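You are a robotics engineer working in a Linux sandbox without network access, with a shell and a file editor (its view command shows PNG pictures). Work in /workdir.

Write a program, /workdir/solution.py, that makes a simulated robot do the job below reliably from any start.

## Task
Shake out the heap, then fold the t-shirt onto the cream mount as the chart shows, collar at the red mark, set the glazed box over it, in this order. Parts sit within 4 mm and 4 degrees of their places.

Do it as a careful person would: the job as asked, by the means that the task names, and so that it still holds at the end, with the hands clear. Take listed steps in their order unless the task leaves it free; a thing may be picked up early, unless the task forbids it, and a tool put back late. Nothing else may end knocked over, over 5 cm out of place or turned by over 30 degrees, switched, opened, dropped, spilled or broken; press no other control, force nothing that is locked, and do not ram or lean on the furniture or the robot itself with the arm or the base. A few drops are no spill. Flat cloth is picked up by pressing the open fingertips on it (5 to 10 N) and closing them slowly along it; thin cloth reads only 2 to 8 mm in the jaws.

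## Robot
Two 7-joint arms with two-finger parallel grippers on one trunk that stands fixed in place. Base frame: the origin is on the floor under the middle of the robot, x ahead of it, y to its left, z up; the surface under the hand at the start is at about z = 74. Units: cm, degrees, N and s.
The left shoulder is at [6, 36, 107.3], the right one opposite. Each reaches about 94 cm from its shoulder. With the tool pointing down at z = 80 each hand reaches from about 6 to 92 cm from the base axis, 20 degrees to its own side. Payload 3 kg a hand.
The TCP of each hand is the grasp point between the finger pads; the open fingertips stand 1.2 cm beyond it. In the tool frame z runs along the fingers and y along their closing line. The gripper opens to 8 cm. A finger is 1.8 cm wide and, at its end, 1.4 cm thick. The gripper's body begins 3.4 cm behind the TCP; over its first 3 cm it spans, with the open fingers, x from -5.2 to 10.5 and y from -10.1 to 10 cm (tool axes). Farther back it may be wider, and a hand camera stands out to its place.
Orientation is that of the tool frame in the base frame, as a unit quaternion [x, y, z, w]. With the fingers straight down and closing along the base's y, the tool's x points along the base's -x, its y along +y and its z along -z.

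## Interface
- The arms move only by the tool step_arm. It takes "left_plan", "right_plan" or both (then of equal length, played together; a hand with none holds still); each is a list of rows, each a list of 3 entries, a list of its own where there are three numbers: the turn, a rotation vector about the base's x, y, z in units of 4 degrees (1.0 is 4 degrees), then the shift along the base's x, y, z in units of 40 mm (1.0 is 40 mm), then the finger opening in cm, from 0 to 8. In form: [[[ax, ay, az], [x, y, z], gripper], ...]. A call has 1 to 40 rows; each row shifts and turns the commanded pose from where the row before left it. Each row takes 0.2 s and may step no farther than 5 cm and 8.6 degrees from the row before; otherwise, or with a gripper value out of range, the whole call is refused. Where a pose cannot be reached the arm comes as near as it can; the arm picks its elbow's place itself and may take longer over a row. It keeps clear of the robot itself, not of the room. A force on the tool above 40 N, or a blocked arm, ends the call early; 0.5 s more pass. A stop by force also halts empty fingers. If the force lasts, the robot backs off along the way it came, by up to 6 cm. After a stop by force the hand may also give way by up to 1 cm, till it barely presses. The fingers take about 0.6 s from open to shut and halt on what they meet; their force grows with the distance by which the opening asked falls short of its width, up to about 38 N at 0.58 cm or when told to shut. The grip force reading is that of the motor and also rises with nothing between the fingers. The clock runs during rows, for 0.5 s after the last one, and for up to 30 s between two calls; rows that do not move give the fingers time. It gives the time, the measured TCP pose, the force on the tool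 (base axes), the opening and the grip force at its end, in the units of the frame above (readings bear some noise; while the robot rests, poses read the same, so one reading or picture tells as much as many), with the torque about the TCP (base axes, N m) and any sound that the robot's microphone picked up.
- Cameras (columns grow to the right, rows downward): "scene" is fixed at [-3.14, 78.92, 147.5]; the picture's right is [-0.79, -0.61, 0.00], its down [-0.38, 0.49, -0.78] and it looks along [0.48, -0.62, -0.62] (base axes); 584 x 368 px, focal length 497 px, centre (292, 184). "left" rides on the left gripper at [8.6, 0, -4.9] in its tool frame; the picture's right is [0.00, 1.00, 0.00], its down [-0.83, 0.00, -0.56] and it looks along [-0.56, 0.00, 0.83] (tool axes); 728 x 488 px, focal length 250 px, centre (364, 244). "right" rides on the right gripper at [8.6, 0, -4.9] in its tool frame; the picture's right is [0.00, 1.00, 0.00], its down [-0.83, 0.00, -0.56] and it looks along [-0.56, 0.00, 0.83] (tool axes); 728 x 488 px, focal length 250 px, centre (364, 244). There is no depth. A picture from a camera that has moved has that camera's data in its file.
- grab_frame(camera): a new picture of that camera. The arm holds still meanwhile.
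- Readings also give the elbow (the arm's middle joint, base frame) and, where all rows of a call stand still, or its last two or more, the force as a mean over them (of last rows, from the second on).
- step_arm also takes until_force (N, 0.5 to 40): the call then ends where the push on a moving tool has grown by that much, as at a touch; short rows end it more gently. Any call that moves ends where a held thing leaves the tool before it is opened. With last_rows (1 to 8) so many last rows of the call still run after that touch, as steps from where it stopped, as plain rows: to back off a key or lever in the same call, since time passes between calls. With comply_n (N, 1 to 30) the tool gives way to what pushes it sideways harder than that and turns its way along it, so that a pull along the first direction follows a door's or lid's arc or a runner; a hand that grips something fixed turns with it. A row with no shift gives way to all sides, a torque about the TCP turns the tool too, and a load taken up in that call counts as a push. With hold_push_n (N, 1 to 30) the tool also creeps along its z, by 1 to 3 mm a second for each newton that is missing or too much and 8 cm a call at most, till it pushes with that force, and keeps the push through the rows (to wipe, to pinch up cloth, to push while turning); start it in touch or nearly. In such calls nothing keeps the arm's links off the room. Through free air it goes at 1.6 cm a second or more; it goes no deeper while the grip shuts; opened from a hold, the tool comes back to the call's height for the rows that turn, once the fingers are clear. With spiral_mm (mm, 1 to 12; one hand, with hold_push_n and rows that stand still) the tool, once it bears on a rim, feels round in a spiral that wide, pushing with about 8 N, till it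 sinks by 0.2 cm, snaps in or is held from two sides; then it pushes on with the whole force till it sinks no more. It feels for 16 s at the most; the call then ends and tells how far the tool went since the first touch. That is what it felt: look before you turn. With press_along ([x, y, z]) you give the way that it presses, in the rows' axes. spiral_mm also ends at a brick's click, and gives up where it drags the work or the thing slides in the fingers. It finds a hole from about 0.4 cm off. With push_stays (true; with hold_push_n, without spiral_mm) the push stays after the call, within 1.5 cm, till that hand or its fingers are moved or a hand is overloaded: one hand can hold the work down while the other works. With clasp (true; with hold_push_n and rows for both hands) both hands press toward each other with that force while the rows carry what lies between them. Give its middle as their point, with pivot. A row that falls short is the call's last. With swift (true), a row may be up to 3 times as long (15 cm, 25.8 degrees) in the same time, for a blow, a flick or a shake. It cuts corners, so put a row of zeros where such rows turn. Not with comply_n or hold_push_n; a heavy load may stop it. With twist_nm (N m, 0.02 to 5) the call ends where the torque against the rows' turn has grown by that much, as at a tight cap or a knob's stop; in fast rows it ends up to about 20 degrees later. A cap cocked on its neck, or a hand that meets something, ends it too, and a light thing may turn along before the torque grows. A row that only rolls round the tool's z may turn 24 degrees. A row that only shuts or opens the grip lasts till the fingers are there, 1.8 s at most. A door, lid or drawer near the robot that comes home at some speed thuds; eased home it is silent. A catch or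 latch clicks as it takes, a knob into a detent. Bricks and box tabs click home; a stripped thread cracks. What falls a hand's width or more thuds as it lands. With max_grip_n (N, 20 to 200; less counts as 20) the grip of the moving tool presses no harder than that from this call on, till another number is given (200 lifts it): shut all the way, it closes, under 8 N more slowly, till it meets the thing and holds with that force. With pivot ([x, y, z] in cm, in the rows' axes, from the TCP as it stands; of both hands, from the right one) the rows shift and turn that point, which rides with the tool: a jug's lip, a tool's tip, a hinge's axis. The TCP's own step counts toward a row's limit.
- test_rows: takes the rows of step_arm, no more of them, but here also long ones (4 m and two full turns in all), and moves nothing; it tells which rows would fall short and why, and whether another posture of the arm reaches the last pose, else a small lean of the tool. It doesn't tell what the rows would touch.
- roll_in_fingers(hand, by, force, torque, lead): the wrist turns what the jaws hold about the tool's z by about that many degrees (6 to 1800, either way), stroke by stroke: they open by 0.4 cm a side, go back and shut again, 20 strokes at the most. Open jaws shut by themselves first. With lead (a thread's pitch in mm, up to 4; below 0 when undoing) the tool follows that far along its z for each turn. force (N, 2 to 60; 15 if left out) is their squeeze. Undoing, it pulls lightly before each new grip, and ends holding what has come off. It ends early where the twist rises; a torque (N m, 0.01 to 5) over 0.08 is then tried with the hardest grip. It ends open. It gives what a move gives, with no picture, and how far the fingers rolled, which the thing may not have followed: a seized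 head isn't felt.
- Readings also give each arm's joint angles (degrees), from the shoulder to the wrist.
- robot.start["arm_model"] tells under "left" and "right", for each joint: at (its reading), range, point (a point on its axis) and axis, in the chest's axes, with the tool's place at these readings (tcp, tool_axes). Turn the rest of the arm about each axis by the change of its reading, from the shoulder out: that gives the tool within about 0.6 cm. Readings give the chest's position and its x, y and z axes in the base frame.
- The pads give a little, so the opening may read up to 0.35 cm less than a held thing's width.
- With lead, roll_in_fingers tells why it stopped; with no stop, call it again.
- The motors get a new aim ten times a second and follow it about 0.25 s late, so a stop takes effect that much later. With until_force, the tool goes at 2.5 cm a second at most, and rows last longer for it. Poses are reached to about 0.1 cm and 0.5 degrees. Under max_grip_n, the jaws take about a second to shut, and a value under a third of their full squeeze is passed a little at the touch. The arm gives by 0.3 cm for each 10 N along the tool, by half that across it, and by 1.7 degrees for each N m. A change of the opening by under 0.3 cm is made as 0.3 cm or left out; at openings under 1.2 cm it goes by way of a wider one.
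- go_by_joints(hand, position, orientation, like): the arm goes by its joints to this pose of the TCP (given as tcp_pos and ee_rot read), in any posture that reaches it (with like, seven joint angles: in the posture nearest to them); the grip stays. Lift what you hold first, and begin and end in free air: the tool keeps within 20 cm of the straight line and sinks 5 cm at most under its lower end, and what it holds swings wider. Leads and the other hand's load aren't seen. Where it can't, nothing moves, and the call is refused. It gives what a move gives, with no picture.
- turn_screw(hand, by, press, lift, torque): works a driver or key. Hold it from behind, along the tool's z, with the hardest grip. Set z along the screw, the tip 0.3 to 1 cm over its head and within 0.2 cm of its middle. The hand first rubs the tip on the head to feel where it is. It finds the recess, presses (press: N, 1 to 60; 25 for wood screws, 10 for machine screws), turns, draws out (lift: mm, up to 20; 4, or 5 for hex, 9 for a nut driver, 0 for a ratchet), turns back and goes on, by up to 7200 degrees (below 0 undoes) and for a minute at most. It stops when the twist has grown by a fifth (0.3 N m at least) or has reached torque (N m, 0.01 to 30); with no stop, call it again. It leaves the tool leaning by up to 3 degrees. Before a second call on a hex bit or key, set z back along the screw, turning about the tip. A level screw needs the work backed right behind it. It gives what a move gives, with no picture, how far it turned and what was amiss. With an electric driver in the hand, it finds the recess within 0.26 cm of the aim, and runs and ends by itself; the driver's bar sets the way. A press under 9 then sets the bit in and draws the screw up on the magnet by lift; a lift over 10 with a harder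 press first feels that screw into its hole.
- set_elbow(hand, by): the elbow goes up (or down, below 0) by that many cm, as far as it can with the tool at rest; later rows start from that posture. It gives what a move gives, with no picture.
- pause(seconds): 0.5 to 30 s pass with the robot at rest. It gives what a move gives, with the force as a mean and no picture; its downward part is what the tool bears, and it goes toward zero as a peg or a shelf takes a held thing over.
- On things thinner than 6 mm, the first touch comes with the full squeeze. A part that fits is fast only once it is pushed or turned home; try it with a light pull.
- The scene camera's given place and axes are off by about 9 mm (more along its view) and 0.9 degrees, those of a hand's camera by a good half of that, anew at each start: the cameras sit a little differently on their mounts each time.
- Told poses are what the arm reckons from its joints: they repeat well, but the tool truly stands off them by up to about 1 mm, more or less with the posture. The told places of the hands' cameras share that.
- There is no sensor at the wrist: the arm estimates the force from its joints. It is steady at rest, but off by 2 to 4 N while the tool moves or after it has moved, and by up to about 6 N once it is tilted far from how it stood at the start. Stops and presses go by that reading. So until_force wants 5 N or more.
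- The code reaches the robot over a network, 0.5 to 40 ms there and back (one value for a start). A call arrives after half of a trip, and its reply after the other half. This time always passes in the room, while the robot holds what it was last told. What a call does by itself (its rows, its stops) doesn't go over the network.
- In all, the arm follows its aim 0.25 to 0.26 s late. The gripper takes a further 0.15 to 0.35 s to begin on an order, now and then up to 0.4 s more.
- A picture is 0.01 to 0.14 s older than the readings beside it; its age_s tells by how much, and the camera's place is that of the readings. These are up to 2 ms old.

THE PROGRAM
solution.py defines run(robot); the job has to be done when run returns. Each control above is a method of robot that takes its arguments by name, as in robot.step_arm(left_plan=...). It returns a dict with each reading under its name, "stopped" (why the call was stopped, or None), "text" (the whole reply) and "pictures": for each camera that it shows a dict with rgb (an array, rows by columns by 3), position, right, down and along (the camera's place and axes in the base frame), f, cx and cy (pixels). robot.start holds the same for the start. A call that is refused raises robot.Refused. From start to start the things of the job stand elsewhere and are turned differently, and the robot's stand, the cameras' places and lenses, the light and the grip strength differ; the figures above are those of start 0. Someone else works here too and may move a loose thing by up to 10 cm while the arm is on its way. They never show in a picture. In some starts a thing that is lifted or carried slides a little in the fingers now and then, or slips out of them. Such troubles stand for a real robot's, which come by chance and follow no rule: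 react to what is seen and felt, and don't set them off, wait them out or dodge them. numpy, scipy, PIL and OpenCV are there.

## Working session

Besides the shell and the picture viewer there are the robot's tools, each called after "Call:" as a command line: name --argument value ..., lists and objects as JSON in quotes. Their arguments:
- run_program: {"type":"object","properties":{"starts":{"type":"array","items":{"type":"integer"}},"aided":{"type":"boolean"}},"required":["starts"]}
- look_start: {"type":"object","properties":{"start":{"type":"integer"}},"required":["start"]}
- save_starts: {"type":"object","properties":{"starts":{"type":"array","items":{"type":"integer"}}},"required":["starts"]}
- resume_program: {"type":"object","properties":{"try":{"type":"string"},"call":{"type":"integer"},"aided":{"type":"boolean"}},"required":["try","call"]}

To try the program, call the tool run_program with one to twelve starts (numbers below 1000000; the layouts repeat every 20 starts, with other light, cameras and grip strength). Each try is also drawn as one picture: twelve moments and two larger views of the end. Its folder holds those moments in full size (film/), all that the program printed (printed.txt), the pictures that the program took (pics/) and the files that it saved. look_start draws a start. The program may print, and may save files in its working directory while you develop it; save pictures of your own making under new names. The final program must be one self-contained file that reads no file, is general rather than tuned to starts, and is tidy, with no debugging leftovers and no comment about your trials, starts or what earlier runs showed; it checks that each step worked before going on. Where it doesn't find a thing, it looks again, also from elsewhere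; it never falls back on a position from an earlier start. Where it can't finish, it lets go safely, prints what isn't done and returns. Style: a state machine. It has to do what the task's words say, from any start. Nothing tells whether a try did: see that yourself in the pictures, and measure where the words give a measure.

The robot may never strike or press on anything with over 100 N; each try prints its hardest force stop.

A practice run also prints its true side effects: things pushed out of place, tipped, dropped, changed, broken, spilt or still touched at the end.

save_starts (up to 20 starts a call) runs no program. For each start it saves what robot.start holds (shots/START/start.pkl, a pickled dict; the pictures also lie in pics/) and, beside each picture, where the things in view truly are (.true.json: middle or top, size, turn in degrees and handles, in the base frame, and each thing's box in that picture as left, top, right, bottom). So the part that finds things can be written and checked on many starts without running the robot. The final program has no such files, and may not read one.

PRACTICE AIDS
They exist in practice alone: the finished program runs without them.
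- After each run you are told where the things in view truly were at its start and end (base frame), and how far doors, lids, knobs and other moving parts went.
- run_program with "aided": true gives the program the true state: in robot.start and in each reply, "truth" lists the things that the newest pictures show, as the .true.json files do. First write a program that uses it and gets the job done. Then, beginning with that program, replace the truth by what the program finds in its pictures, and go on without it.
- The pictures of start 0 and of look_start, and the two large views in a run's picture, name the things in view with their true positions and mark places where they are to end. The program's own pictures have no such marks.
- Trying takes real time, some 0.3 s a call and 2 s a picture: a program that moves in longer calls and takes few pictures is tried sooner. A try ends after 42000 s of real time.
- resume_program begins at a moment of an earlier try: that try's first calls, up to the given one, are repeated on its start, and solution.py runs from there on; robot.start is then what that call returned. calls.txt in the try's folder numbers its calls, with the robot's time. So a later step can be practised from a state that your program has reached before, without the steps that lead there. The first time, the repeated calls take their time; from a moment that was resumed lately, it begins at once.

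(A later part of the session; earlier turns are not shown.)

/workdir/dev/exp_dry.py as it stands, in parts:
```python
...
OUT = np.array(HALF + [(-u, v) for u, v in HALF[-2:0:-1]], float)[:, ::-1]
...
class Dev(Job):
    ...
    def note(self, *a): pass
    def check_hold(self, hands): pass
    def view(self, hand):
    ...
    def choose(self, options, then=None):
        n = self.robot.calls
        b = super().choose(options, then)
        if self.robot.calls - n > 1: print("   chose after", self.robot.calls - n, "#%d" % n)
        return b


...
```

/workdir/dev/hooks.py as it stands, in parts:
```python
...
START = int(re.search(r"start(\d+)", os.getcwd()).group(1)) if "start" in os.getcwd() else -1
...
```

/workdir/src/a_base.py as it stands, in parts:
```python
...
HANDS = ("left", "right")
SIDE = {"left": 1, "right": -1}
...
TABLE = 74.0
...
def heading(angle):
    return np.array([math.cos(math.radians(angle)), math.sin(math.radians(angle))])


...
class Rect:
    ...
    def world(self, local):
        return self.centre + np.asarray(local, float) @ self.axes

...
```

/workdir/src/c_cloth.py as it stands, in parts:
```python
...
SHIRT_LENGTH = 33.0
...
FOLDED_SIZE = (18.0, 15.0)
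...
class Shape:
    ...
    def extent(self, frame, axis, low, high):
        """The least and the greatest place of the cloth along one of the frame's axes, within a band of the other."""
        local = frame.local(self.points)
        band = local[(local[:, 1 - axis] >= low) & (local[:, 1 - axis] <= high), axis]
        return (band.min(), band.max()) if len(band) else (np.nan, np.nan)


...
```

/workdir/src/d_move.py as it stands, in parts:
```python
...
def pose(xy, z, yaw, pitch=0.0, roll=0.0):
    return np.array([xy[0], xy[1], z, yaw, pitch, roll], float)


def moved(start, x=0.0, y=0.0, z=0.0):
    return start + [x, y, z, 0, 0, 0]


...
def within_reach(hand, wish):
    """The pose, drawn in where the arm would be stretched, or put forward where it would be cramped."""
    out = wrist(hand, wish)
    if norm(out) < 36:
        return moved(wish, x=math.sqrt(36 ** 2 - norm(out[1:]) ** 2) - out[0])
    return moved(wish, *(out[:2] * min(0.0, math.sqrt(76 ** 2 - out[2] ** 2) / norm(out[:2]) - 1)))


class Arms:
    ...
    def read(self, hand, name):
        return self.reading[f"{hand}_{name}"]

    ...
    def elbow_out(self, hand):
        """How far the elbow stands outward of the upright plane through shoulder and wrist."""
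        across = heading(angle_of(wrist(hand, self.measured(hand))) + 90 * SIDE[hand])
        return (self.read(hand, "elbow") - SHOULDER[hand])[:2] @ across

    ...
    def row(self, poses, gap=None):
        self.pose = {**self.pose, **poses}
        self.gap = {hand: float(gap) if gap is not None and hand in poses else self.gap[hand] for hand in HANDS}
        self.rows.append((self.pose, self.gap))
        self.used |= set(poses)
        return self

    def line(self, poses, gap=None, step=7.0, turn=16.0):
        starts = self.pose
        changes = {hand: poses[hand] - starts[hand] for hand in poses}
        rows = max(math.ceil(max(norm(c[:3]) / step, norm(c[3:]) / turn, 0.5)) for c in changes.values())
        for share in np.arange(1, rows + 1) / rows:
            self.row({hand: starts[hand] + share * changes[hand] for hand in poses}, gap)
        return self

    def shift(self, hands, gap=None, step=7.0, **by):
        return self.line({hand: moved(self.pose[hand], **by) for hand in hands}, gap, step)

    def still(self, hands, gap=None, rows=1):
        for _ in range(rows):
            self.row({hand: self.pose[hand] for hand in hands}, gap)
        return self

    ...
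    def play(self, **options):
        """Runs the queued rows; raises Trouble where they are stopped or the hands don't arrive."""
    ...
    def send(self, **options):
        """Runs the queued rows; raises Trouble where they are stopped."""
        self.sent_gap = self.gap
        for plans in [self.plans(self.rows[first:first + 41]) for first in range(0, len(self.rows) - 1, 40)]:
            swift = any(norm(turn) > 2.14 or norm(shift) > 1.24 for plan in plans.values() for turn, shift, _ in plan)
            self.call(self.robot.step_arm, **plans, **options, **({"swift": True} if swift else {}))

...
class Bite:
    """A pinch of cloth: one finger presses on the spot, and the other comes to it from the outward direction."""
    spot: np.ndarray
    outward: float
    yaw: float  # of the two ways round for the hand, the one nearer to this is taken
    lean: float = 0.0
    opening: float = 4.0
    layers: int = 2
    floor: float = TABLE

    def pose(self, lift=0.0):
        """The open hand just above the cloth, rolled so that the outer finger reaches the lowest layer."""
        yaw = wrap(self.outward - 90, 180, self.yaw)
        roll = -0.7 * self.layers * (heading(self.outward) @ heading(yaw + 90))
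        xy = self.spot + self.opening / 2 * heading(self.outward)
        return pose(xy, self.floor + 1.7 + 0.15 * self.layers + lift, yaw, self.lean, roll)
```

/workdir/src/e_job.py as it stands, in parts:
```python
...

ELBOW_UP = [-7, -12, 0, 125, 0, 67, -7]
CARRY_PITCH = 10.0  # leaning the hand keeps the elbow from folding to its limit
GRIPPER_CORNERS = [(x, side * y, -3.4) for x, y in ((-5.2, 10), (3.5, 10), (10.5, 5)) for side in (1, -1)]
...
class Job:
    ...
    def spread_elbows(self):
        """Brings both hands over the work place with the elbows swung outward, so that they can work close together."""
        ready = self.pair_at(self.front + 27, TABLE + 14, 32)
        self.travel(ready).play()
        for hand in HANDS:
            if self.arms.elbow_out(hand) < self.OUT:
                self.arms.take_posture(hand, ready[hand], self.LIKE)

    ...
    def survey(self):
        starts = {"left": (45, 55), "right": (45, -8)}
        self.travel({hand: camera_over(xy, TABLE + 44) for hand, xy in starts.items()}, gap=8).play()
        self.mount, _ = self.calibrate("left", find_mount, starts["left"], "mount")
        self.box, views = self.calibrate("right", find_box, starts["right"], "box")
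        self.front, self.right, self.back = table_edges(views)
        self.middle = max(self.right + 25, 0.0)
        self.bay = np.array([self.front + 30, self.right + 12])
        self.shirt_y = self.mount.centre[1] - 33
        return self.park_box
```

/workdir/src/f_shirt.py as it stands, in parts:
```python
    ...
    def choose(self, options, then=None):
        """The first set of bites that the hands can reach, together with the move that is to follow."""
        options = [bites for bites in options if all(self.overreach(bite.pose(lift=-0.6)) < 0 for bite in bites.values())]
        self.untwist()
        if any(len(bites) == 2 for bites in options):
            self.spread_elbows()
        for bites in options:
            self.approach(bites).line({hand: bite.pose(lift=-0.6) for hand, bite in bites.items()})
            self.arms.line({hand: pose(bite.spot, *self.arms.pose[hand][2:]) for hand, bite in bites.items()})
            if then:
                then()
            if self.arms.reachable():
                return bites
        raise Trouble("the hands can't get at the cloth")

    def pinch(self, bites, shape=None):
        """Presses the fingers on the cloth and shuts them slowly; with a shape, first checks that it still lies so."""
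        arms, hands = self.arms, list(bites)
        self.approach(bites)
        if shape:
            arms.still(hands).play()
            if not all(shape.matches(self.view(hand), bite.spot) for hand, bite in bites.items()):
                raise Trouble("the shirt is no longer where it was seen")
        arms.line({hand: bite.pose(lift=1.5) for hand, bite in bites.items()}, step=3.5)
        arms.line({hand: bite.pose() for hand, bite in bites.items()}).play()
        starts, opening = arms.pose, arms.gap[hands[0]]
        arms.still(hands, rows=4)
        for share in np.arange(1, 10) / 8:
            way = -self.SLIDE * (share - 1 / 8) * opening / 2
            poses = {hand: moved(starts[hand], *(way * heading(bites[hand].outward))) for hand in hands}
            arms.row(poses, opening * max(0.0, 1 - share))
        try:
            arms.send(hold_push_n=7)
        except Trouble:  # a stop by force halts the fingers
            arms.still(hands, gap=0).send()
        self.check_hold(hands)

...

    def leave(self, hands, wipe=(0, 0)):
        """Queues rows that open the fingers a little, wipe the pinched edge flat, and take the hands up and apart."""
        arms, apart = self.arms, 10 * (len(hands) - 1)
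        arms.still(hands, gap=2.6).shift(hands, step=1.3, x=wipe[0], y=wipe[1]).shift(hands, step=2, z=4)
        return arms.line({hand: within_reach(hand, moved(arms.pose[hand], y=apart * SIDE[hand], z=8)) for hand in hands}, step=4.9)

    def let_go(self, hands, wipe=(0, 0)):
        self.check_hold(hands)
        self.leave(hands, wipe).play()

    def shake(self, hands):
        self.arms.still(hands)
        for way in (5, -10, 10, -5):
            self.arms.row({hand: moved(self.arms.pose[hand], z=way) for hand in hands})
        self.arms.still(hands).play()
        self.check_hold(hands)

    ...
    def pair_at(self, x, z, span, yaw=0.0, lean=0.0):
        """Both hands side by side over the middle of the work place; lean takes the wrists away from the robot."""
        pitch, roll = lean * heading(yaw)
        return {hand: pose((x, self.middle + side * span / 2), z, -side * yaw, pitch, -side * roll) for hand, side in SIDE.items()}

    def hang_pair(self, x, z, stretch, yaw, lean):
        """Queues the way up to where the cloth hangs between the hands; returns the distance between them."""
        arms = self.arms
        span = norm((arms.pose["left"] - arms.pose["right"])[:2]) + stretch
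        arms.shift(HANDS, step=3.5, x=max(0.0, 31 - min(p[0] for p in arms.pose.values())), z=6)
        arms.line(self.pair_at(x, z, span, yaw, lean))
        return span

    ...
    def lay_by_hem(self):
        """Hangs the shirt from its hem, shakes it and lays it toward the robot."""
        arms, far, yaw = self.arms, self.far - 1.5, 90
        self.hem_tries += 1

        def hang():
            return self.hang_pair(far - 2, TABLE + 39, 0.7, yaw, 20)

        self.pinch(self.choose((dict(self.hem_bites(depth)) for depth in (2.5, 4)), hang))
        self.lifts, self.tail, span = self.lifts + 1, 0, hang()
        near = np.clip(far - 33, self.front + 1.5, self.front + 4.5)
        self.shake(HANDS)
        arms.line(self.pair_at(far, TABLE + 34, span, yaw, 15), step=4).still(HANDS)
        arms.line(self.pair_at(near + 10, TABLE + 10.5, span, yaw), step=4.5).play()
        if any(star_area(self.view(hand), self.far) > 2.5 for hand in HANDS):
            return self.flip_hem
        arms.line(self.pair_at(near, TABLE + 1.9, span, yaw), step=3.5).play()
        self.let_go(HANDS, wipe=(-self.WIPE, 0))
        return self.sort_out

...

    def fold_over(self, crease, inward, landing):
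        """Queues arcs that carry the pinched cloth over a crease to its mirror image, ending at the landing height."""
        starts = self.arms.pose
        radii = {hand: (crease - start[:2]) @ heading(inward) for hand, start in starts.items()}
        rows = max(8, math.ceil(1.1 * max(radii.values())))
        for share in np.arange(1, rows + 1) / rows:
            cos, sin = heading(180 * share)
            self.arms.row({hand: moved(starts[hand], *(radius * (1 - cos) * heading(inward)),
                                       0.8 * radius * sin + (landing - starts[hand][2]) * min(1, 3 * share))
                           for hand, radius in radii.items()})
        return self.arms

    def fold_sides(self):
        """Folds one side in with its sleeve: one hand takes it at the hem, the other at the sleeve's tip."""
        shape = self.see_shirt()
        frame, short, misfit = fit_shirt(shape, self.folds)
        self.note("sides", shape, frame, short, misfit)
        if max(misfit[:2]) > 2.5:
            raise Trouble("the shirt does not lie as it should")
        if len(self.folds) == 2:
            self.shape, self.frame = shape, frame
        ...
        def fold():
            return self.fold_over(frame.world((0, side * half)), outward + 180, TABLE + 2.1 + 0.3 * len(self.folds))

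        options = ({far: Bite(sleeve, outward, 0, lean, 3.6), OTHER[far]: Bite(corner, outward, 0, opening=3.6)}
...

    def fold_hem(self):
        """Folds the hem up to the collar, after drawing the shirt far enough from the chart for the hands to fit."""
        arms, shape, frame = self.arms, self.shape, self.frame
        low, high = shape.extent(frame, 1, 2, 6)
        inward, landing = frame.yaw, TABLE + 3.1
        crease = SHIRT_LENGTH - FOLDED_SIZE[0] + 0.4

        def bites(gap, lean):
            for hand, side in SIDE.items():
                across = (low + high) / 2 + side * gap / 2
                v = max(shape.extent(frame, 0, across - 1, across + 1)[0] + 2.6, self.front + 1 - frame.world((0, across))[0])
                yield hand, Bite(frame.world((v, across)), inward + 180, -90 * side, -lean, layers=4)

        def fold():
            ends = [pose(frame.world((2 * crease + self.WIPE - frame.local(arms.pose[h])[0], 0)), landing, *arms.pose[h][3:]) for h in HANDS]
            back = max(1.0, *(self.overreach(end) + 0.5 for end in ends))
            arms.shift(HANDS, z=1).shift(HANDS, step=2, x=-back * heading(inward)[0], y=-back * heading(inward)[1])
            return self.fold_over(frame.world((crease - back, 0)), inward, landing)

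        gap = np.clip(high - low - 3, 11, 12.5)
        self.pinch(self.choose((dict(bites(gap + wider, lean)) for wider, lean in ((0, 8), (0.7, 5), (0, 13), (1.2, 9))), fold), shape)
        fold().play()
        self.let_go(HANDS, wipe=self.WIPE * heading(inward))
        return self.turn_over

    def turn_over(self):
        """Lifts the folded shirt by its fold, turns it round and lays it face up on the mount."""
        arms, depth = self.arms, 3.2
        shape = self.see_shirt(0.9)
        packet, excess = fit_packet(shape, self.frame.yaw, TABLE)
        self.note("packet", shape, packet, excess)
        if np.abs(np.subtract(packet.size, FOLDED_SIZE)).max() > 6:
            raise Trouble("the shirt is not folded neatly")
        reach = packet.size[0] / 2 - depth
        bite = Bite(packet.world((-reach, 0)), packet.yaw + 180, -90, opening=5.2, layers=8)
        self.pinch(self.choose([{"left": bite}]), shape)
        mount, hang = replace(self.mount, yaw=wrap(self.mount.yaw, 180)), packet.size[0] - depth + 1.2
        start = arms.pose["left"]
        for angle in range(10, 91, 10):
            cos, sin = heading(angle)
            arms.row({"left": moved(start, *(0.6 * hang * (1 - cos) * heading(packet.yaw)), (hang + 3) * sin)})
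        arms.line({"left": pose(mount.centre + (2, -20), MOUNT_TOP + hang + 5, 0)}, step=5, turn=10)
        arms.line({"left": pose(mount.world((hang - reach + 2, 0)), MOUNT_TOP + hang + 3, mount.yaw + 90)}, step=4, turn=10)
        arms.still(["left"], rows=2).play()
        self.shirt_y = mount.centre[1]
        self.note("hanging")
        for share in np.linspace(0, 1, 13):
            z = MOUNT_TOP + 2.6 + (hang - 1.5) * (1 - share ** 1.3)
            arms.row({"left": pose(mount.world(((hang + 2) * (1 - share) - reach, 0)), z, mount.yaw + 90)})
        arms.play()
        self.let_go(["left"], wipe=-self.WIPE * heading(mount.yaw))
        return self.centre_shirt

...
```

```bash
cd /workdir; python3 - <<'E'
import re
p='src/f_shirt.py'; s=open(p).read()
old=s[s.index("        starts, opening = arms.pose, arms.gap[hands[0]]"):s.index("    def check_hold(")]
new='''        arms.still(hands, rows=3)
        for gap in np.linspace(arms.gap[hands[0]], 0, 7)[1:]:
            arms.still(hands, gap)
        try:
            arms.still(hands).send(hold_push_n=7)
        except Trouble:  # a stop by force halts the fingers
            arms.shift(hands, z=0.2).still(hands, gap=0).send()
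        self.check_hold(hands)

'''
s=s.replace(old,new)
s=s.replace('''            self.arms.line({hand: pose(bite.spot, *self.arms.pose[hand][2:]) for hand, bite in bites.items()})
''','')
old=s[s.index("    def leave("):s.index("    def shake(")]
new='''    def leave(self, hands, wipe=(0, 0)):
        """Queues rows that open the fingers a little, wipe the pinched edge flat, and take the hands up and apart."""
        arms, apart = self.arms, 9 * (len(hands) - 1)
        arms.still(hands, gap=2.6).shift(hands, step=1.3, x=wipe[0], y=wipe[1]).shift(hands, step=1.5, z=3)
        return arms.line({hand: within_reach(hand, moved(arms.pose[hand], y=apart * SIDE[hand], z=8)) for hand in hands}, step=4.9)

    def let_go(self, hands, wipe=(0, 0)):
        self.check_hold(hands)
        self.leave(hands, wipe).send()

'''
s=s.replace(old,new)
old=s[s.index("    def fold_over("):s.index("    def fold_sides(")]
new='''    def fold_over(self, crease, inward, landing, lean=0.0):
        """Queues arcs that carry the pinched cloth over a crease to its mirror image, ending at the landing height."""
        starts = self.arms.pose
        radii = {hand: (crease - start[:2]) @ heading(inward) for hand, start in starts.items()}
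        rows = max(8, math.ceil(1.1 * max(radii.values())))
        for share in np.arange(1, rows + 1) / rows:
            cos, sin = heading(180 * share)
            self.arms.row({hand: starts[hand] + [*(radius * max(2 * share, 1 - cos) * heading(inward)),
                                                 0.8 * radius * sin + (landing - starts[hand][2]) * min(1, 3 * share),
                                                 0, 0, SIDE[hand] * lean * max(0.0, 2 * share - 1)]
                           for hand, radius in radii.items()})
        return self.arms

'''
s=s.replace(old,new)
s=s.replace('''            return self.fold_over(frame.world((0, side * half)), outward + 180, TABLE + 2.1 + 0.3 * len(self.folds))
''','''            dragged = 1.65  # the shutting fingers draw the whole shirt along
            return self.fold_over(frame.world((0, side * (half + dragged))), outward + 180, TABLE + 2.1 + 0.3 * len(self.folds))
''')
old=s[s.index("    def fold_hem("):s.index("    def turn_over(")]
new='''    def fold_hem(self):
        """Folds the hem up to the collar; the hands lean back as they land, to stay clear of the chart."""
        arms, shape, frame = self.arms, self.shape, self.frame
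        low, high = shape.extent(frame, 1, 2, 6)
        inward, dragged = heading(frame.yaw), 1.8

        def bites(gap, lean):
            for hand, side in SIDE.items():
                across = (low + high) / 2 + side * gap / 2
                v = max(shape.extent(frame, 0, across - 1, across + 1)[0] + 2.6, self.front + 1.5 - frame.world((0, across))[0])
                yield hand, Bite(frame.world((v, across)), frame.yaw + 180, -90 * side, -lean, layers=3)

        def fold():
            return self.fold_over(frame.world((SHIRT_LENGTH - FOLDED_SIZE[0] + 0.2 - dragged, 0)), frame.yaw, TABLE + 3.2, 18)

        def wipe():
            return inward * np.clip(-max(map(self.overreach, arms.pose.values())), 0, self.WIPE)

        gap = np.clip(high - low - 3, 11, 12.5)
        options = (dict(bites(gap + wider, lean)) for wider, lean in ((0, 8), (0.7, 5), (0, 13), (1.2, 9)))
        self.pinch(self.choose(options, lambda: fold() and self.leave(HANDS, wipe())), shape)
        fold().play()
        self.let_go(HANDS, wipe())
        return self.turn_over

'''
s=s.replace(old,new)
s=s.replace("        arms, far, yaw = self.arms, self.far - 1.5, 90\n","        arms, far, yaw = self.arms, self.far + 1, 90\n")
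s=s.replace("near = np.clip(far - 33, self.front + 1.5, self.front + 4.5)","near = np.clip(self.far - 34, self.front + 1.5, self.front + 6)")
s=s.replace("self.hang_pair(far - 2, TABLE + 39, 0.7, yaw, 20)","self.hang_pair(far - 5, TABLE + 39, 0.7, yaw, 20)")
s=s.replace("arms.line(self.pair_at(far, TABLE + 34, span, yaw, 15), step=4).still(HANDS)","arms.line(self.pair_at(far, TABLE + 34, span, yaw, 12), step=4).still(HANDS)")
open(p,'w').write(s)

p='src/d_move.py'; s=open(p).read()
s=s.replace('"""A pinch of cloth: one finger presses on the spot, and the other comes to it from the outward direction."""','"""A pinch of cloth: one finger presses on the spot, and the other starts outward of it."""')
open(p,'w').write(s)
p='src/e_job.py'; s=open(p).read()
s=s.replace("if self.arms.elbow_out(hand) < self.OUT:","if abs(self.arms.elbow_out(hand) - 17) > 3:").replace("self.LIKE","ELBOW_OUT")
s=s.replace("ELBOW_UP = [-7, -12, 0, 125, 0, 67, -7]\n","ELBOW_UP = [-7, -12, 0, 125, 0, 67, -7]  # joint angles, alike for both arms\nELBOW_OUT = [-50, 35, 72, 136, -50, 44, 59]\n")
s=s.replace("max(self.right + 25, 0.0)","max(self.right + 22.5, 0.0)")
open(p,'w').write(s)

p='dev/exp_c.py'; s=open(p).read()
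s=re.sub(r"    SLIDE = .*\n    SPLAY = .*\n    WIPE = 2.5\n","    WIPE = 2.5 if START % 2 else 0.0\n",s)
open(p,'w').write(s)
p='dev/exp_dry.py'; s=open(p).read()
s=re.sub(r"    LIKE = .*\n    OUT = .*\n","",s).replace("if self.robot.calls - n > 1:","if self.robot.calls - n > 7:")
open(p,'w').write(s)
E
sed -n 79,90p dev/mock.py; sed -n 158,163p dev/mock.py; sed -n 205,218p dev/mock.py; grep -n "def lay_by_hem" -A22 src/f_shirt.py
```

```text
    def truth(self):
        c = self.c; b = self.box; k = c.x[c.marks].round(1).tolist()
        return [{'name': 'cream mount', 'centre': self.m.tolist(), 'yaw': -90}, {'name': 'folding chart', 'centre': [*self.chart, 87.3], 'yaw': -90},
                {'name': 'glazed box', 'centre': (b[0] + b[1].apply([0, 0, 3.5])).round(2).tolist(), 'yaw': round(b[1].as_euler('ZXY', degrees=True)[0] - 90, 1), 'tilt': 0},
                {'name': 'baby t-shirt', 'centre': c.x.mean(0).round(1).tolist(), 'own_corners': k[:4], 'neck': k[4], 'lies_open': 0, 'top_z': round(c.x[:, 2].max(), 1)}]
    def state(self, text=''):
        d = {'stopped': None, 'text': text, 'time': self.t, 'pictures': {}}
        for h in H:
            d.update({h + '_tcp_pos': self.p[h].round(2).tolist(), h + '_ee_rot': self.r[h].as_quat().tolist(), h + '_contact_force': [0, 0, 0], h + '_moment': [0, 0, 0],
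                      h + '_finger_gap': max(self.g[h], self.thick[h]), h + '_finger_force': 0, h + '_joint angles': [0] * 7})
        return d
    def warn(self, kind, *a):
            self.advance(0.2, P0, R0); self.check()
        self.advance(0.5)
        return self.state()
    def pause(self, seconds):
        self.advance(seconds); return self.state()
    def grab_frame(self, camera):
                for z in (-4, -8, -12): poly(W(rect(-3, 3, -10, 10, z)), (200, 200, 200))
        im = cv2.resize(im, None, fx=1 / S, fy=1 / S, interpolation=cv2.INTER_AREA)
        return np.clip(im + self.rng.normal(0, 1.5, im.shape), 0, 255).astype(np.uint8)

def play(s, flat=None):
    import runpy, shutil
    out = f'/workdir/runs/mock_start{s}'; shutil.rmtree(out, ignore_errors=True); os.makedirs(out + '/pics'); os.chdir(out)
    M = Mock(s, out, flat); M.start['truth'] = M.truth(); t = time.time()
    runpy.run_path('/workdir/solution.py')['run'](M)
    print('== mock', s, 'sim %.0f s, awake %.0f s, real %.0f s, calls %d' % (M.t, M.awake_t, time.time() - t, M.calls), M.truth()[2]['centre'], M.truth()[2]['yaw'], M.m)
    return M

if __name__ == '__main__':
    for s in sys.argv[1:]: play(int(s))
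182:    def lay_by_hem(self):
183-        """Hangs the shirt from its hem, shakes it and lays it toward the robot."""
184-        arms, far, yaw = self.arms, self.far + 1, 90
185-        self.hem_tries += 1
186-
187-        def hang():
188-            return self.hang_pair(far - 5, TABLE + 39, 0.7, yaw, 20)
189-
190-        self.pinch(self.choose((dict(self.hem_bites(depth)) for depth in (2.5, 4)), hang))
191-        self.lifts, self.tail, span = self.lifts + 1, 0, hang()
192-        near = np.clip(self.far - 34, self.front + 1.5, self.front + 6)
193-        self.shake(HANDS)
194-        arms.line(self.pair_at(far, TABLE + 34, span, yaw, 12), step=4).still(HANDS)
195-        arms.line(self.pair_at(near + 10, TABLE + 10.5, span, yaw), step=4.5).play()
196-        if any(star_area(self.view(hand), self.far) > 2.5 for hand in HANDS):
197-            return self.flip_hem
198-        arms.line(self.pair_at(near, TABLE + 1.9, span, yaw), step=3.5).play()
199-        self.let_go(HANDS, wipe=(-self.WIPE, 0))
200-        return self.sort_out
201-
202-    def flip_hem(self):
203-        """The shirt came down face up: carries one corner of the hem over the other, so that the hands swap corners."""
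204-        arms = self.arms
```

```bash
cd /workdir; wc -l src/*.py dev/*.py; cat src/a_base.py src/d_move.py
```

```text
    90 src/a_base.py
   190 src/b_see.py
   135 src/c_cloth.py
   145 src/d_move.py
    97 src/e_job.py
   343 src/f_shirt.py
   123 src/g_box.py
    27 src/h_run.py
   113 dev/base.py
    14 dev/el.py
   269 dev/exp1.py
    36 dev/exp_b2.py
    73 dev/exp_box.py
    49 dev/exp_c.py
    93 dev/exp_dry.py
    43 dev/exp_k.py
    49 dev/hooks.py
    73 dev/kin.py
     9 dev/lg.py
    24 dev/m.py
    12 dev/mflat.py
   218 dev/mock.py
    28 dev/off.py
    20 dev/pick.py
    29 dev/see.py
  2302 total
"""Shake out a t-shirt, fold it onto the mount of a box frame and set the glazed box over it.

Units are cm, degrees, N and s, in the base frame. The shirt is spread on the table with its hem
toward the robot, folded there as the chart shows, and turned over as it is laid on the mount.
"""
import math
from dataclasses import dataclass, replace
from itertools import permutations, product

import cv2
import numpy as np
from scipy.ndimage import binary_dilation, binary_fill_holes, distance_transform_edt, map_coordinates
from scipy.optimize import least_squares
from scipy.spatial.transform import Rotation as Rot
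from scipy.stats import theilslopes

HANDS = ("left", "right")
SIDE = {"left": 1, "right": -1}
OTHER = {"left": "right", "right": "left"}
SHOULDER = {hand: np.array([6.0, 36.0 * side, 107.3]) for hand, side in SIDE.items()}
UP = np.array([0.0, 0.0, 1.0])

TABLE = 74.0
BACK_TOP = TABLE + 0.9
MOUNT_TOP = TABLE + 1.5
MOUNT_SIZE = (22.0, 19.0)
BOX_SIZE = (24.8, 21.8)
BOX_HEIGHT = 7.0
BOX_WALL = 1.2


class Trouble(Exception):
    """A step did not work."""


# ---------------------------------------------------------------- geometry

def about(axis, angle):
    return Rot.from_rotvec(np.asarray(axis, float) / np.linalg.norm(axis) * angle, degrees=True)


def tool(yaw=0.0, pitch=0.0, roll=0.0):
    """Fingers down, camera toward the robot. Pitch swings the tips to -x, roll to +y; then yaw."""
    return Rot.from_euler("ZXY", [yaw, roll, pitch], degrees=True) * Rot.from_quat([0, 1, 0, 0])


def heading(angle):
    return np.array([math.cos(math.radians(angle)), math.sin(math.radians(angle))])


def angle_of(v):
    return math.degrees(math.atan2(v[1], v[0]))


def wrap(angle, period=360.0, near=0.0):
    return (angle - near + period / 2) % period - period / 2 + near


def norm(v):
    return np.linalg.norm(v, axis=-1)


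def at(xy, z):
    xy = np.asarray(xy, float)[..., :2]
    return np.concatenate([xy, np.full(xy.shape[:-1] + (1,), z)], axis=-1)


@dataclass
class Rect:
    """A level rectangle whose first side runs along yaw."""
    centre: np.ndarray
    yaw: float
    size: tuple
    z: float

    @property
    def axes(self):
        return np.array([heading(self.yaw), heading(self.yaw + 90)])

    def world(self, local):
        return self.centre + np.asarray(local, float) @ self.axes

    def local(self, points):
        return (np.asarray(points, float)[..., :2] - self.centre) @ self.axes.T

    def border(self, count):
        """Points along the four sides and their outward normals, in the rectangle's own axes."""
        half, along = np.array(self.size) / 2, np.linspace(-0.88, 0.88, count)[:, None]
        normals = np.array([[1.0, 0], [0, 1], [-1, 0], [0, -1]])
        return np.vstack([(n + along * n[::-1]) * half for n in normals]), np.repeat(normals, count, axis=0)


# ---------------------------------------------------------------- motion

def pose(xy, z, yaw, pitch=0.0, roll=0.0):
    return np.array([xy[0], xy[1], z, yaw, pitch, roll], float)


def moved(start, x=0.0, y=0.0, z=0.0):
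    return start + [x, y, z, 0, 0, 0]


def camera_over(xy, z, yaw=0.0, pitch=22.0):
    """The pose that puts a hand's camera at this place, with the fingers out of its view of what is below."""
    return pose(xy, z, yaw, pitch) - np.append(tool(yaw, pitch).apply([8.6, 0, -4.9]), [0, 0, 0])


def wrist(hand, where):
    """Where the wrist is, from the shoulder, when the hand has this pose."""
    return where[:3] - tool(*where[3:]).apply([0, 0, 20.7]) - SHOULDER[hand]


def within_reach(hand, wish):
    """The pose, drawn in where the arm would be stretched, or put forward where it would be cramped."""
    out = wrist(hand, wish)
    if norm(out) < 36:
        return moved(wish, x=math.sqrt(36 ** 2 - norm(out[1:]) ** 2) - out[0])
    return moved(wish, *(out[:2] * min(0.0, math.sqrt(76 ** 2 - out[2] ** 2) / norm(out[:2]) - 1)))


class Arms:
    """Queues rows for both hands and plays them. A pose is x, y, z, yaw, pitch and roll."""

    def __init__(self, robot):
        self.robot, self.reading = robot, robot.start
        self.sent_gap = {hand: min(8.0, self.read(hand, "finger_gap")) for hand in HANDS}
        self.forget()

    def read(self, hand, name):
        return self.reading[f"{hand}_{name}"]

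    def measured(self, hand):
        yaw, roll, pitch = (Rot.from_quat(self.read(hand, "ee_rot")) * tool().inv()).as_euler("ZXY", degrees=True)
        return np.array([*self.read(hand, "tcp_pos"), wrap(yaw, near=-60 * SIDE[hand]), pitch, roll])

    def elbow_out(self, hand):
        """How far the elbow stands outward of the upright plane through shoulder and wrist."""
        across = heading(angle_of(wrist(hand, self.measured(hand))) + 90 * SIDE[hand])
        return (self.read(hand, "elbow") - SHOULDER[hand])[:2] @ across

    def forget(self):
        """Drops the queued rows and goes on from where the hands are."""
        self.pose, self.gap = {hand: self.measured(hand) for hand in HANDS}, dict(self.sent_gap)
        self.rows, self.used = [(self.pose, self.gap)], set()

    def row(self, poses, gap=None):
        self.pose = {**self.pose, **poses}
        self.gap = {hand: float(gap) if gap is not None and hand in poses else self.gap[hand] for hand in HANDS}
        self.rows.append((self.pose, self.gap))
        self.used |= set(poses)
        return self

    def line(self, poses, gap=None, step=7.0, turn=16.0):
        starts = self.pose
        changes = {hand: poses[hand] - starts[hand] for hand in poses}
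        rows = max(math.ceil(max(norm(c[:3]) / step, norm(c[3:]) / turn, 0.5)) for c in changes.values())
        for share in np.arange(1, rows + 1) / rows:
            self.row({hand: starts[hand] + share * changes[hand] for hand in poses}, gap)
        return self

    def shift(self, hands, gap=None, step=7.0, **by):
        return self.line({hand: moved(self.pose[hand], **by) for hand in hands}, gap, step)

    def still(self, hands, gap=None, rows=1):
        for _ in range(rows):
            self.row({hand: self.pose[hand] for hand in hands}, gap)
        return self

    def plans(self, rows):
        """The steps from each of these rows to the next, in the units of step_arm."""
        def step(old, new):
            turn = (tool(*new[3:]) * tool(*old[3:]).inv()).as_rotvec(degrees=True)
            return (turn / 4).tolist(), ((new[:3] - old[:3]) / 4).tolist()

        return {f"{hand}_plan": [[*step(old[hand], new[hand]), gap[hand]] for (old, _), (new, gap) in zip(rows, rows[1:])]
                for hand in self.used}

    def reachable(self):
        """Whether the queued rows could be run; they are dropped."""
        picks = np.linspace(0, len(self.rows) - 1, min(len(self.rows), 41)).round().astype(int)
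        plans = self.plans([self.rows[pick] for pick in picks])
        self.forget()
        return "fall short" not in self.robot.test_rows(**plans)["text"]

    def play(self, **options):
        """Runs the queued rows; raises Trouble where they are stopped or the hands don't arrive."""
        goals = {hand: self.pose[hand] for hand in self.used}
        self.send(**options)
        if self.missed(goals):
            self.line(goals, step=3.0, turn=6.0).send()
            if self.missed(goals):
                raise Trouble("a hand did not reach its place")

    def missed(self, goals):
        return any(norm((self.pose[h] - goal)[:3]) > 1.2 or norm((self.pose[h] - goal)[3:]) > 5 for h, goal in goals.items())

    def send(self, **options):
        """Runs the queued rows; raises Trouble where they are stopped."""
        self.sent_gap = self.gap
        for plans in [self.plans(self.rows[first:first + 41]) for first in range(0, len(self.rows) - 1, 40)]:
            swift = any(norm(turn) > 2.14 or norm(shift) > 1.24 for plan in plans.values() for turn, shift, _ in plan)
            self.call(self.robot.step_arm, **plans, **options, **({"swift": True} if swift else {}))

    def take_posture(self, hand, where, like):
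        self.call(self.robot.go_by_joints, hand=hand, position=where[:3].tolist(),
                  orientation=tool(*where[3:]).as_quat().tolist(), like=like)

    def call(self, control, **arguments):
        try:
            self.reading = control(**arguments)
        except self.robot.Refused as refusal:
            raise Trouble(str(refusal)) from refusal
        finally:
            self.forget()
        if self.reading["stopped"]:
            raise Trouble(self.reading["stopped"])


@dataclass
class Bite:
    """A pinch of cloth: one finger presses on the spot, and the other starts outward of it."""
    spot: np.ndarray
    outward: float
    yaw: float  # of the two ways round for the hand, the one nearer to this is taken
    lean: float = 0.0
    opening: float = 4.0
    layers: int = 2
    floor: float = TABLE

    def pose(self, lift=0.0):
        """The open hand just above the cloth, rolled so that the outer finger reaches the lowest layer."""
        yaw = wrap(self.outward - 90, 180, self.yaw)
        roll = -0.7 * self.layers * (heading(self.outward) @ heading(yaw + 90))
        xy = self.spot + self.opening / 2 * heading(self.outward)
        return pose(xy, self.floor + 1.7 + 0.15 * self.layers + lift, yaw, self.lean, roll)
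```

```bash
cd /workdir; cat src/e_job.py src/h_run.py dev/exp_c.py dev/hooks.py
```

```text
# ---------------------------------------------------------------- the job

ELBOW_UP = [-7, -12, 0, 125, 0, 67, -7]  # joint angles, alike for both arms
ELBOW_OUT = [-50, 35, 72, 136, -50, 44, 59]
CARRY_PITCH = 10.0  # leaning the hand keeps the elbow from folding to its limit
GRIPPER_CORNERS = [(x, side * y, -3.4) for x, y in ((-5.2, 10), (3.5, 10), (10.5, 5)) for side in (1, -1)]


def grip_height(pitch):
    """How far above the rim the TCP stays, so that the inner finger clears the glass."""
    return 0.15 + 0.8 * math.sin(math.radians(pitch))


class Job:
    """Each state is a method that does one step, checks it and returns the next state."""

    def __init__(self, robot):
        self.robot, self.arms = robot, Arms(robot)
        self.fix = {hand: np.zeros(6) for hand in HANDS}
        self.tail = None  # the direction in which the shirt's lowest corner came to lie
        self.lifts = self.spreads = self.hem_tries = self.nudges = 0
        self.middle, self.box_in_hand = 0.0, False

    # ---- looking

    def view(self, hand):
        return View(self.robot.grab_frame(camera=hand)["pictures"][hand], self.fix[hand])

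    def travel(self, poses, gap=None):
        """Queues a way to these poses that stays above what stands on the table."""
        arms, safe = self.arms, TABLE + 13
        low = [hand for hand in poses if arms.pose[hand][2] < safe - 1]
        if low:
            arms.line({hand: moved(arms.pose[hand], z=safe - arms.pose[hand][2]) for hand in low}, step=4.5)
        arms.line({hand: within_reach(hand, moved(p, z=max(0.0, safe - p[2]))) for hand, p in poses.items()}, gap)
        if any(p[2] < safe for p in poses.values()):
            arms.line(poses, step=4.5)
        return arms

    def untwist(self):
        """Takes an arm that has wound itself up back to its plain posture, high above the table."""
        arms, high = self.arms, {hand: pose((54, 42 * side), TABLE + 37, 0) for hand, side in SIDE.items()}
        wound = [hand for hand in HANDS if np.abs(arms.read(hand, "joint angles")[2:5:2]).max() > 75 or arms.elbow_out(hand) < -8]
        if wound:
            self.travel(high).send()
        for hand in wound:
            arms.take_posture(hand, high[hand], ELBOW_UP)

    def spread_elbows(self):
        """Brings both hands over the work place with the elbows swung outward, so that they can work close together."""
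        ready = self.pair_at(self.front + 27, TABLE + 14, 32)
        self.travel(ready).play()
        for hand in HANDS:
            if abs(self.arms.elbow_out(hand) - 17) > 3:
                self.arms.take_posture(hand, ready[hand], ELBOW_OUT)

    def look(self, hand, where, gap=8, **others):
        self.travel({hand: within_reach(hand, where), **others}, gap).still([hand]).send()
        return self.view(hand)

    def look_at(self, hand, xy, height, **others):
        """A picture from above a place; one that is far off is seen aslant."""
        ahead = max(0.0, xy[0] - 56)
        return self.look(hand, camera_over((xy[0] - ahead, xy[1]), TABLE + height, pitch=22 - ahead / 2), **others)

    def find(self, hand, finder, near, height, name):
        """Looks for a rectangle from above a place, then from round about it; returns it and the view."""
        for offset in ((0, 0), (4, 12), (4, -12), (-8, 0)):
            view = self.look_at(hand, np.add(near, offset), height)
            rect = finder(view)
            if rect:
                return rect, view
        raise Trouble(f"the {name} is not to be seen")

    def calibrate(self, hand, finder, near, name):
        """Learns how the hand's camera sits from four views of a rectangle; returns that and the views."""
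        rect, first = self.find(hand, finder, near, 44, name)
        views = [first] + [self.look(hand, camera_over(rect.centre + offset, rect.z + height, -SIDE[hand] * yaw))
                           for yaw, height, offset in ((170, 31, (2, -6)), (85, 25, (5, 0)), (0, 31, (-3, 7)))]
        found = fit_camera(views, rect, finder)
        if not found:
            raise Trouble(f"the {hand} camera's views do not agree")
        self.fix[hand] = found[0]
        return found[1], views

    def survey(self):
        starts = {"left": (45, 55), "right": (45, -8)}
        self.travel({hand: camera_over(xy, TABLE + 44) for hand, xy in starts.items()}, gap=8).play()
        self.mount, _ = self.calibrate("left", find_mount, starts["left"], "mount")
        self.box, views = self.calibrate("right", find_box, starts["right"], "box")
        self.front, self.right, self.back = table_edges(views)
        self.middle = max(self.right + 22.5, 0.0)
        self.bay = np.array([self.front + 30, self.right + 12])
        self.shirt_y = self.mount.centre[1] - 33
        return self.park_box

    # ---- when a step has failed

    def release_all(self):
        """Puts down what the hands hold, over the table, and takes them up and apart."""
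        arms = self.arms
        arms.forget()
        holding = [hand for hand in HANDS if arms.gap[hand] == 0 and arms.read(hand, "finger_gap") > 0.08]
        if holding and not self.box_in_hand:
            drop = min(arms.pose[hand][2] for hand in holding) - MOUNT_TOP - 2.5
            if drop > 3:
                shift = self.front + 12 - np.mean([arms.pose[hand][0] for hand in holding])
                arms.shift([hand for hand in HANDS if arms.gap[hand] == 0], step=4.5, x=shift, z=-drop).send()
        arms.still(HANDS, gap=3.5)
        arms.line({hand: moved(p, z=max(0.0, TABLE + 14 - p[2])) for hand, p in arms.pose.items()}, step=3)
        arms.line({hand: moved(p, y=SIDE[hand] * np.clip(self.middle * SIDE[hand] + 20 - p[1] * SIDE[hand], 0, 25))
                   for hand, p in arms.pose.items()}).send()

    def recover(self, state):
        """The state from which to go on after this one has failed."""
        self.release_all()
        if state in (self.shake_out, self.spread, self.lay_by_hem, self.flip_hem):
            self.spreads += 1
            return self.sort_out
        if state == self.fold_hem:
            return self.fold_sides
        return state


class Dev(Job):
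    WIPE = 2.5 if START % 2 else 0.0

    def note(self, what, shape=None, *a):
        f = lambda v: "(%.1f %.1f y%.1f s%.1fx%.1f)" % (*v.centre, v.yaw, *v.size) if isinstance(v, Rect) else str(np.round(v, 1).tolist())
        if shape is None:
            self.robot.grab_frame(camera="scene"); self.view("left")
            return
        say(self, " ", what, "#%d A%.0f star%.0f" % (self.robot.calls, shape.area, shape.star), *map(f, a))

    def lies_flat(self, shape):
        frame, short, misfit = fit_shirt(shape, {})
        self.note("flat?", shape, frame, short, misfit, shape.extent(frame, 1, 15, 34))
        return super().lies_flat(shape)

    def check_hold(self, hands):
        for h in hands: self.view(h)
        if self.arms.pose[hands[0]][2] > 100: self.robot.grab_frame(camera="scene")
        super().check_hold(hands)


def run(robot):
    job = Dev(Spy(robot))
    state, troubles = job.survey, 0
    if os.environ.get("FLAT"): job.tail = 0
    while state:
        if os.environ.get("FLAT") == "2" and state == job.sort_out and not job.lifts: state, job.folds, job.shirt_y, job.lifts = job.fold_sides, {}, job.middle, 1
        name = state.__name__
        job.robot.log.write("STATE %s\n" % name)
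        try:
            state = state()
            if name not in ("sort_out", "park_box", "survey"): say(job, name, "#%d" % job.robot.calls)
        except Trouble as e:
            say(job, "TROUBLE", name, "#%d" % job.robot.calls, str(e)[:110])
            job.robot.log.write("TROUBLE %s %s\n" % (e, hands_line(job.arms)))
            troubles += 1
            if troubles > 4 or "box" in name and "no longer" not in str(e):
                job.view("left"); job.view("right")
                return
            try:
                state = job.recover(state)
            except Trouble as e:
                say(job, "no recovery", e)
                return
        if job.lifts > 9 or time.time() - T0 > 7500 and state and state.__name__ in ("shake_out", "spread", "lay_by_hem"):
            say(job, "out of time")
            return


# ================================================================ development hooks
import os, re, time
START = int(re.search(r"start(\d+)", os.getcwd()).group(1)) if "start" in os.getcwd() else -1
T0 = time.time()
TRUTH = {}


def truth(name):
    return next((t for n, t in TRUTH.items() if name in n), None)


def say(job, *a):
    print("t=%.1f w=%d" % (job.arms.reading["time"], time.time() - T0), *a, flush=True)


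def hands_line(arms, hands=HANDS):
    return " | ".join("%s %s F%s g%.2f/%.0f" % (h[0], np.round(arms.pose[h], 1).tolist(), arms.read(h, "contact_force"), arms.read(h, "finger_gap"), arms.read(h, "finger_force")) for h in HANDS if h in hands)


def eout(r, h):
    w = np.array(r[h + "_tcp_pos"]) - Rot.from_quat(r[h + "_ee_rot"]).apply([0, 0, 20.7]) - SHOULDER[h]
    return SIDE[h] * (np.array(r[h + "_elbow"]) - SHOULDER[h])[:2] @ heading(angle_of(w) + 90)


class Spy:
    def __init__(self, robot):
        self.robot, self.start, self.Refused, self.calls = robot, robot.start, robot.Refused, 0
        self.log = open("log.txt", "w")
        for t in robot.start.get("truth") or []:
            TRUTH[t["name"]] = t

    def __getattr__(self, name):
        def call(**kw):
            self.calls += 1
            r = getattr(self.robot, name)(**kw)
            for t in r.get("truth") or []:
                TRUTH[t["name"]] = t
            if name == "grab_frame":
                self.log.write("%d frame %s %s\n" % (self.calls, kw["camera"], [{k: v for k, v in t.items() if k in ("centre", "yaw", "tilt", "own_corners", "neck", "lies_open", "top_z", "corners")} for t in r.get("truth") or [] if "chart" not in t["name"] and "tray" not in t["name"] and "back" not in t["name"]]))
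            elif name == "test_rows":
                self.log.write("%d test %s\n" % (self.calls, r["text"][:300]))
            else:
                notes = [l for l in r["text"].split("\n") if not re.match(r"(time|left_|right_|chest|left joints allow|right joints allow|head pan)", l)]
                self.log.write("%d t=%.1f w=%d n=%d %s %s %s\n" % (self.calls, r["time"], time.time() - T0, len(kw.get("left_plan") or kw.get("right_plan") or []), [k for k in kw if "plan" not in k], " | ".join("%s %s F%s M%s g%.2f/%.0f J%s E%.0f" % (h[0], r[h + "_tcp_pos"], r[h + "_contact_force"], r[h + "_moment"], r[h + "_finger_gap"], r[h + "_finger_force"], np.round(r[h + "_joint angles"]).astype(int).tolist(), eout(r, h)) for h in HANDS if h + "_plan" in kw or kw.get("hand") == h), notes or ""))
            self.log.flush()
            return r
        return call
```

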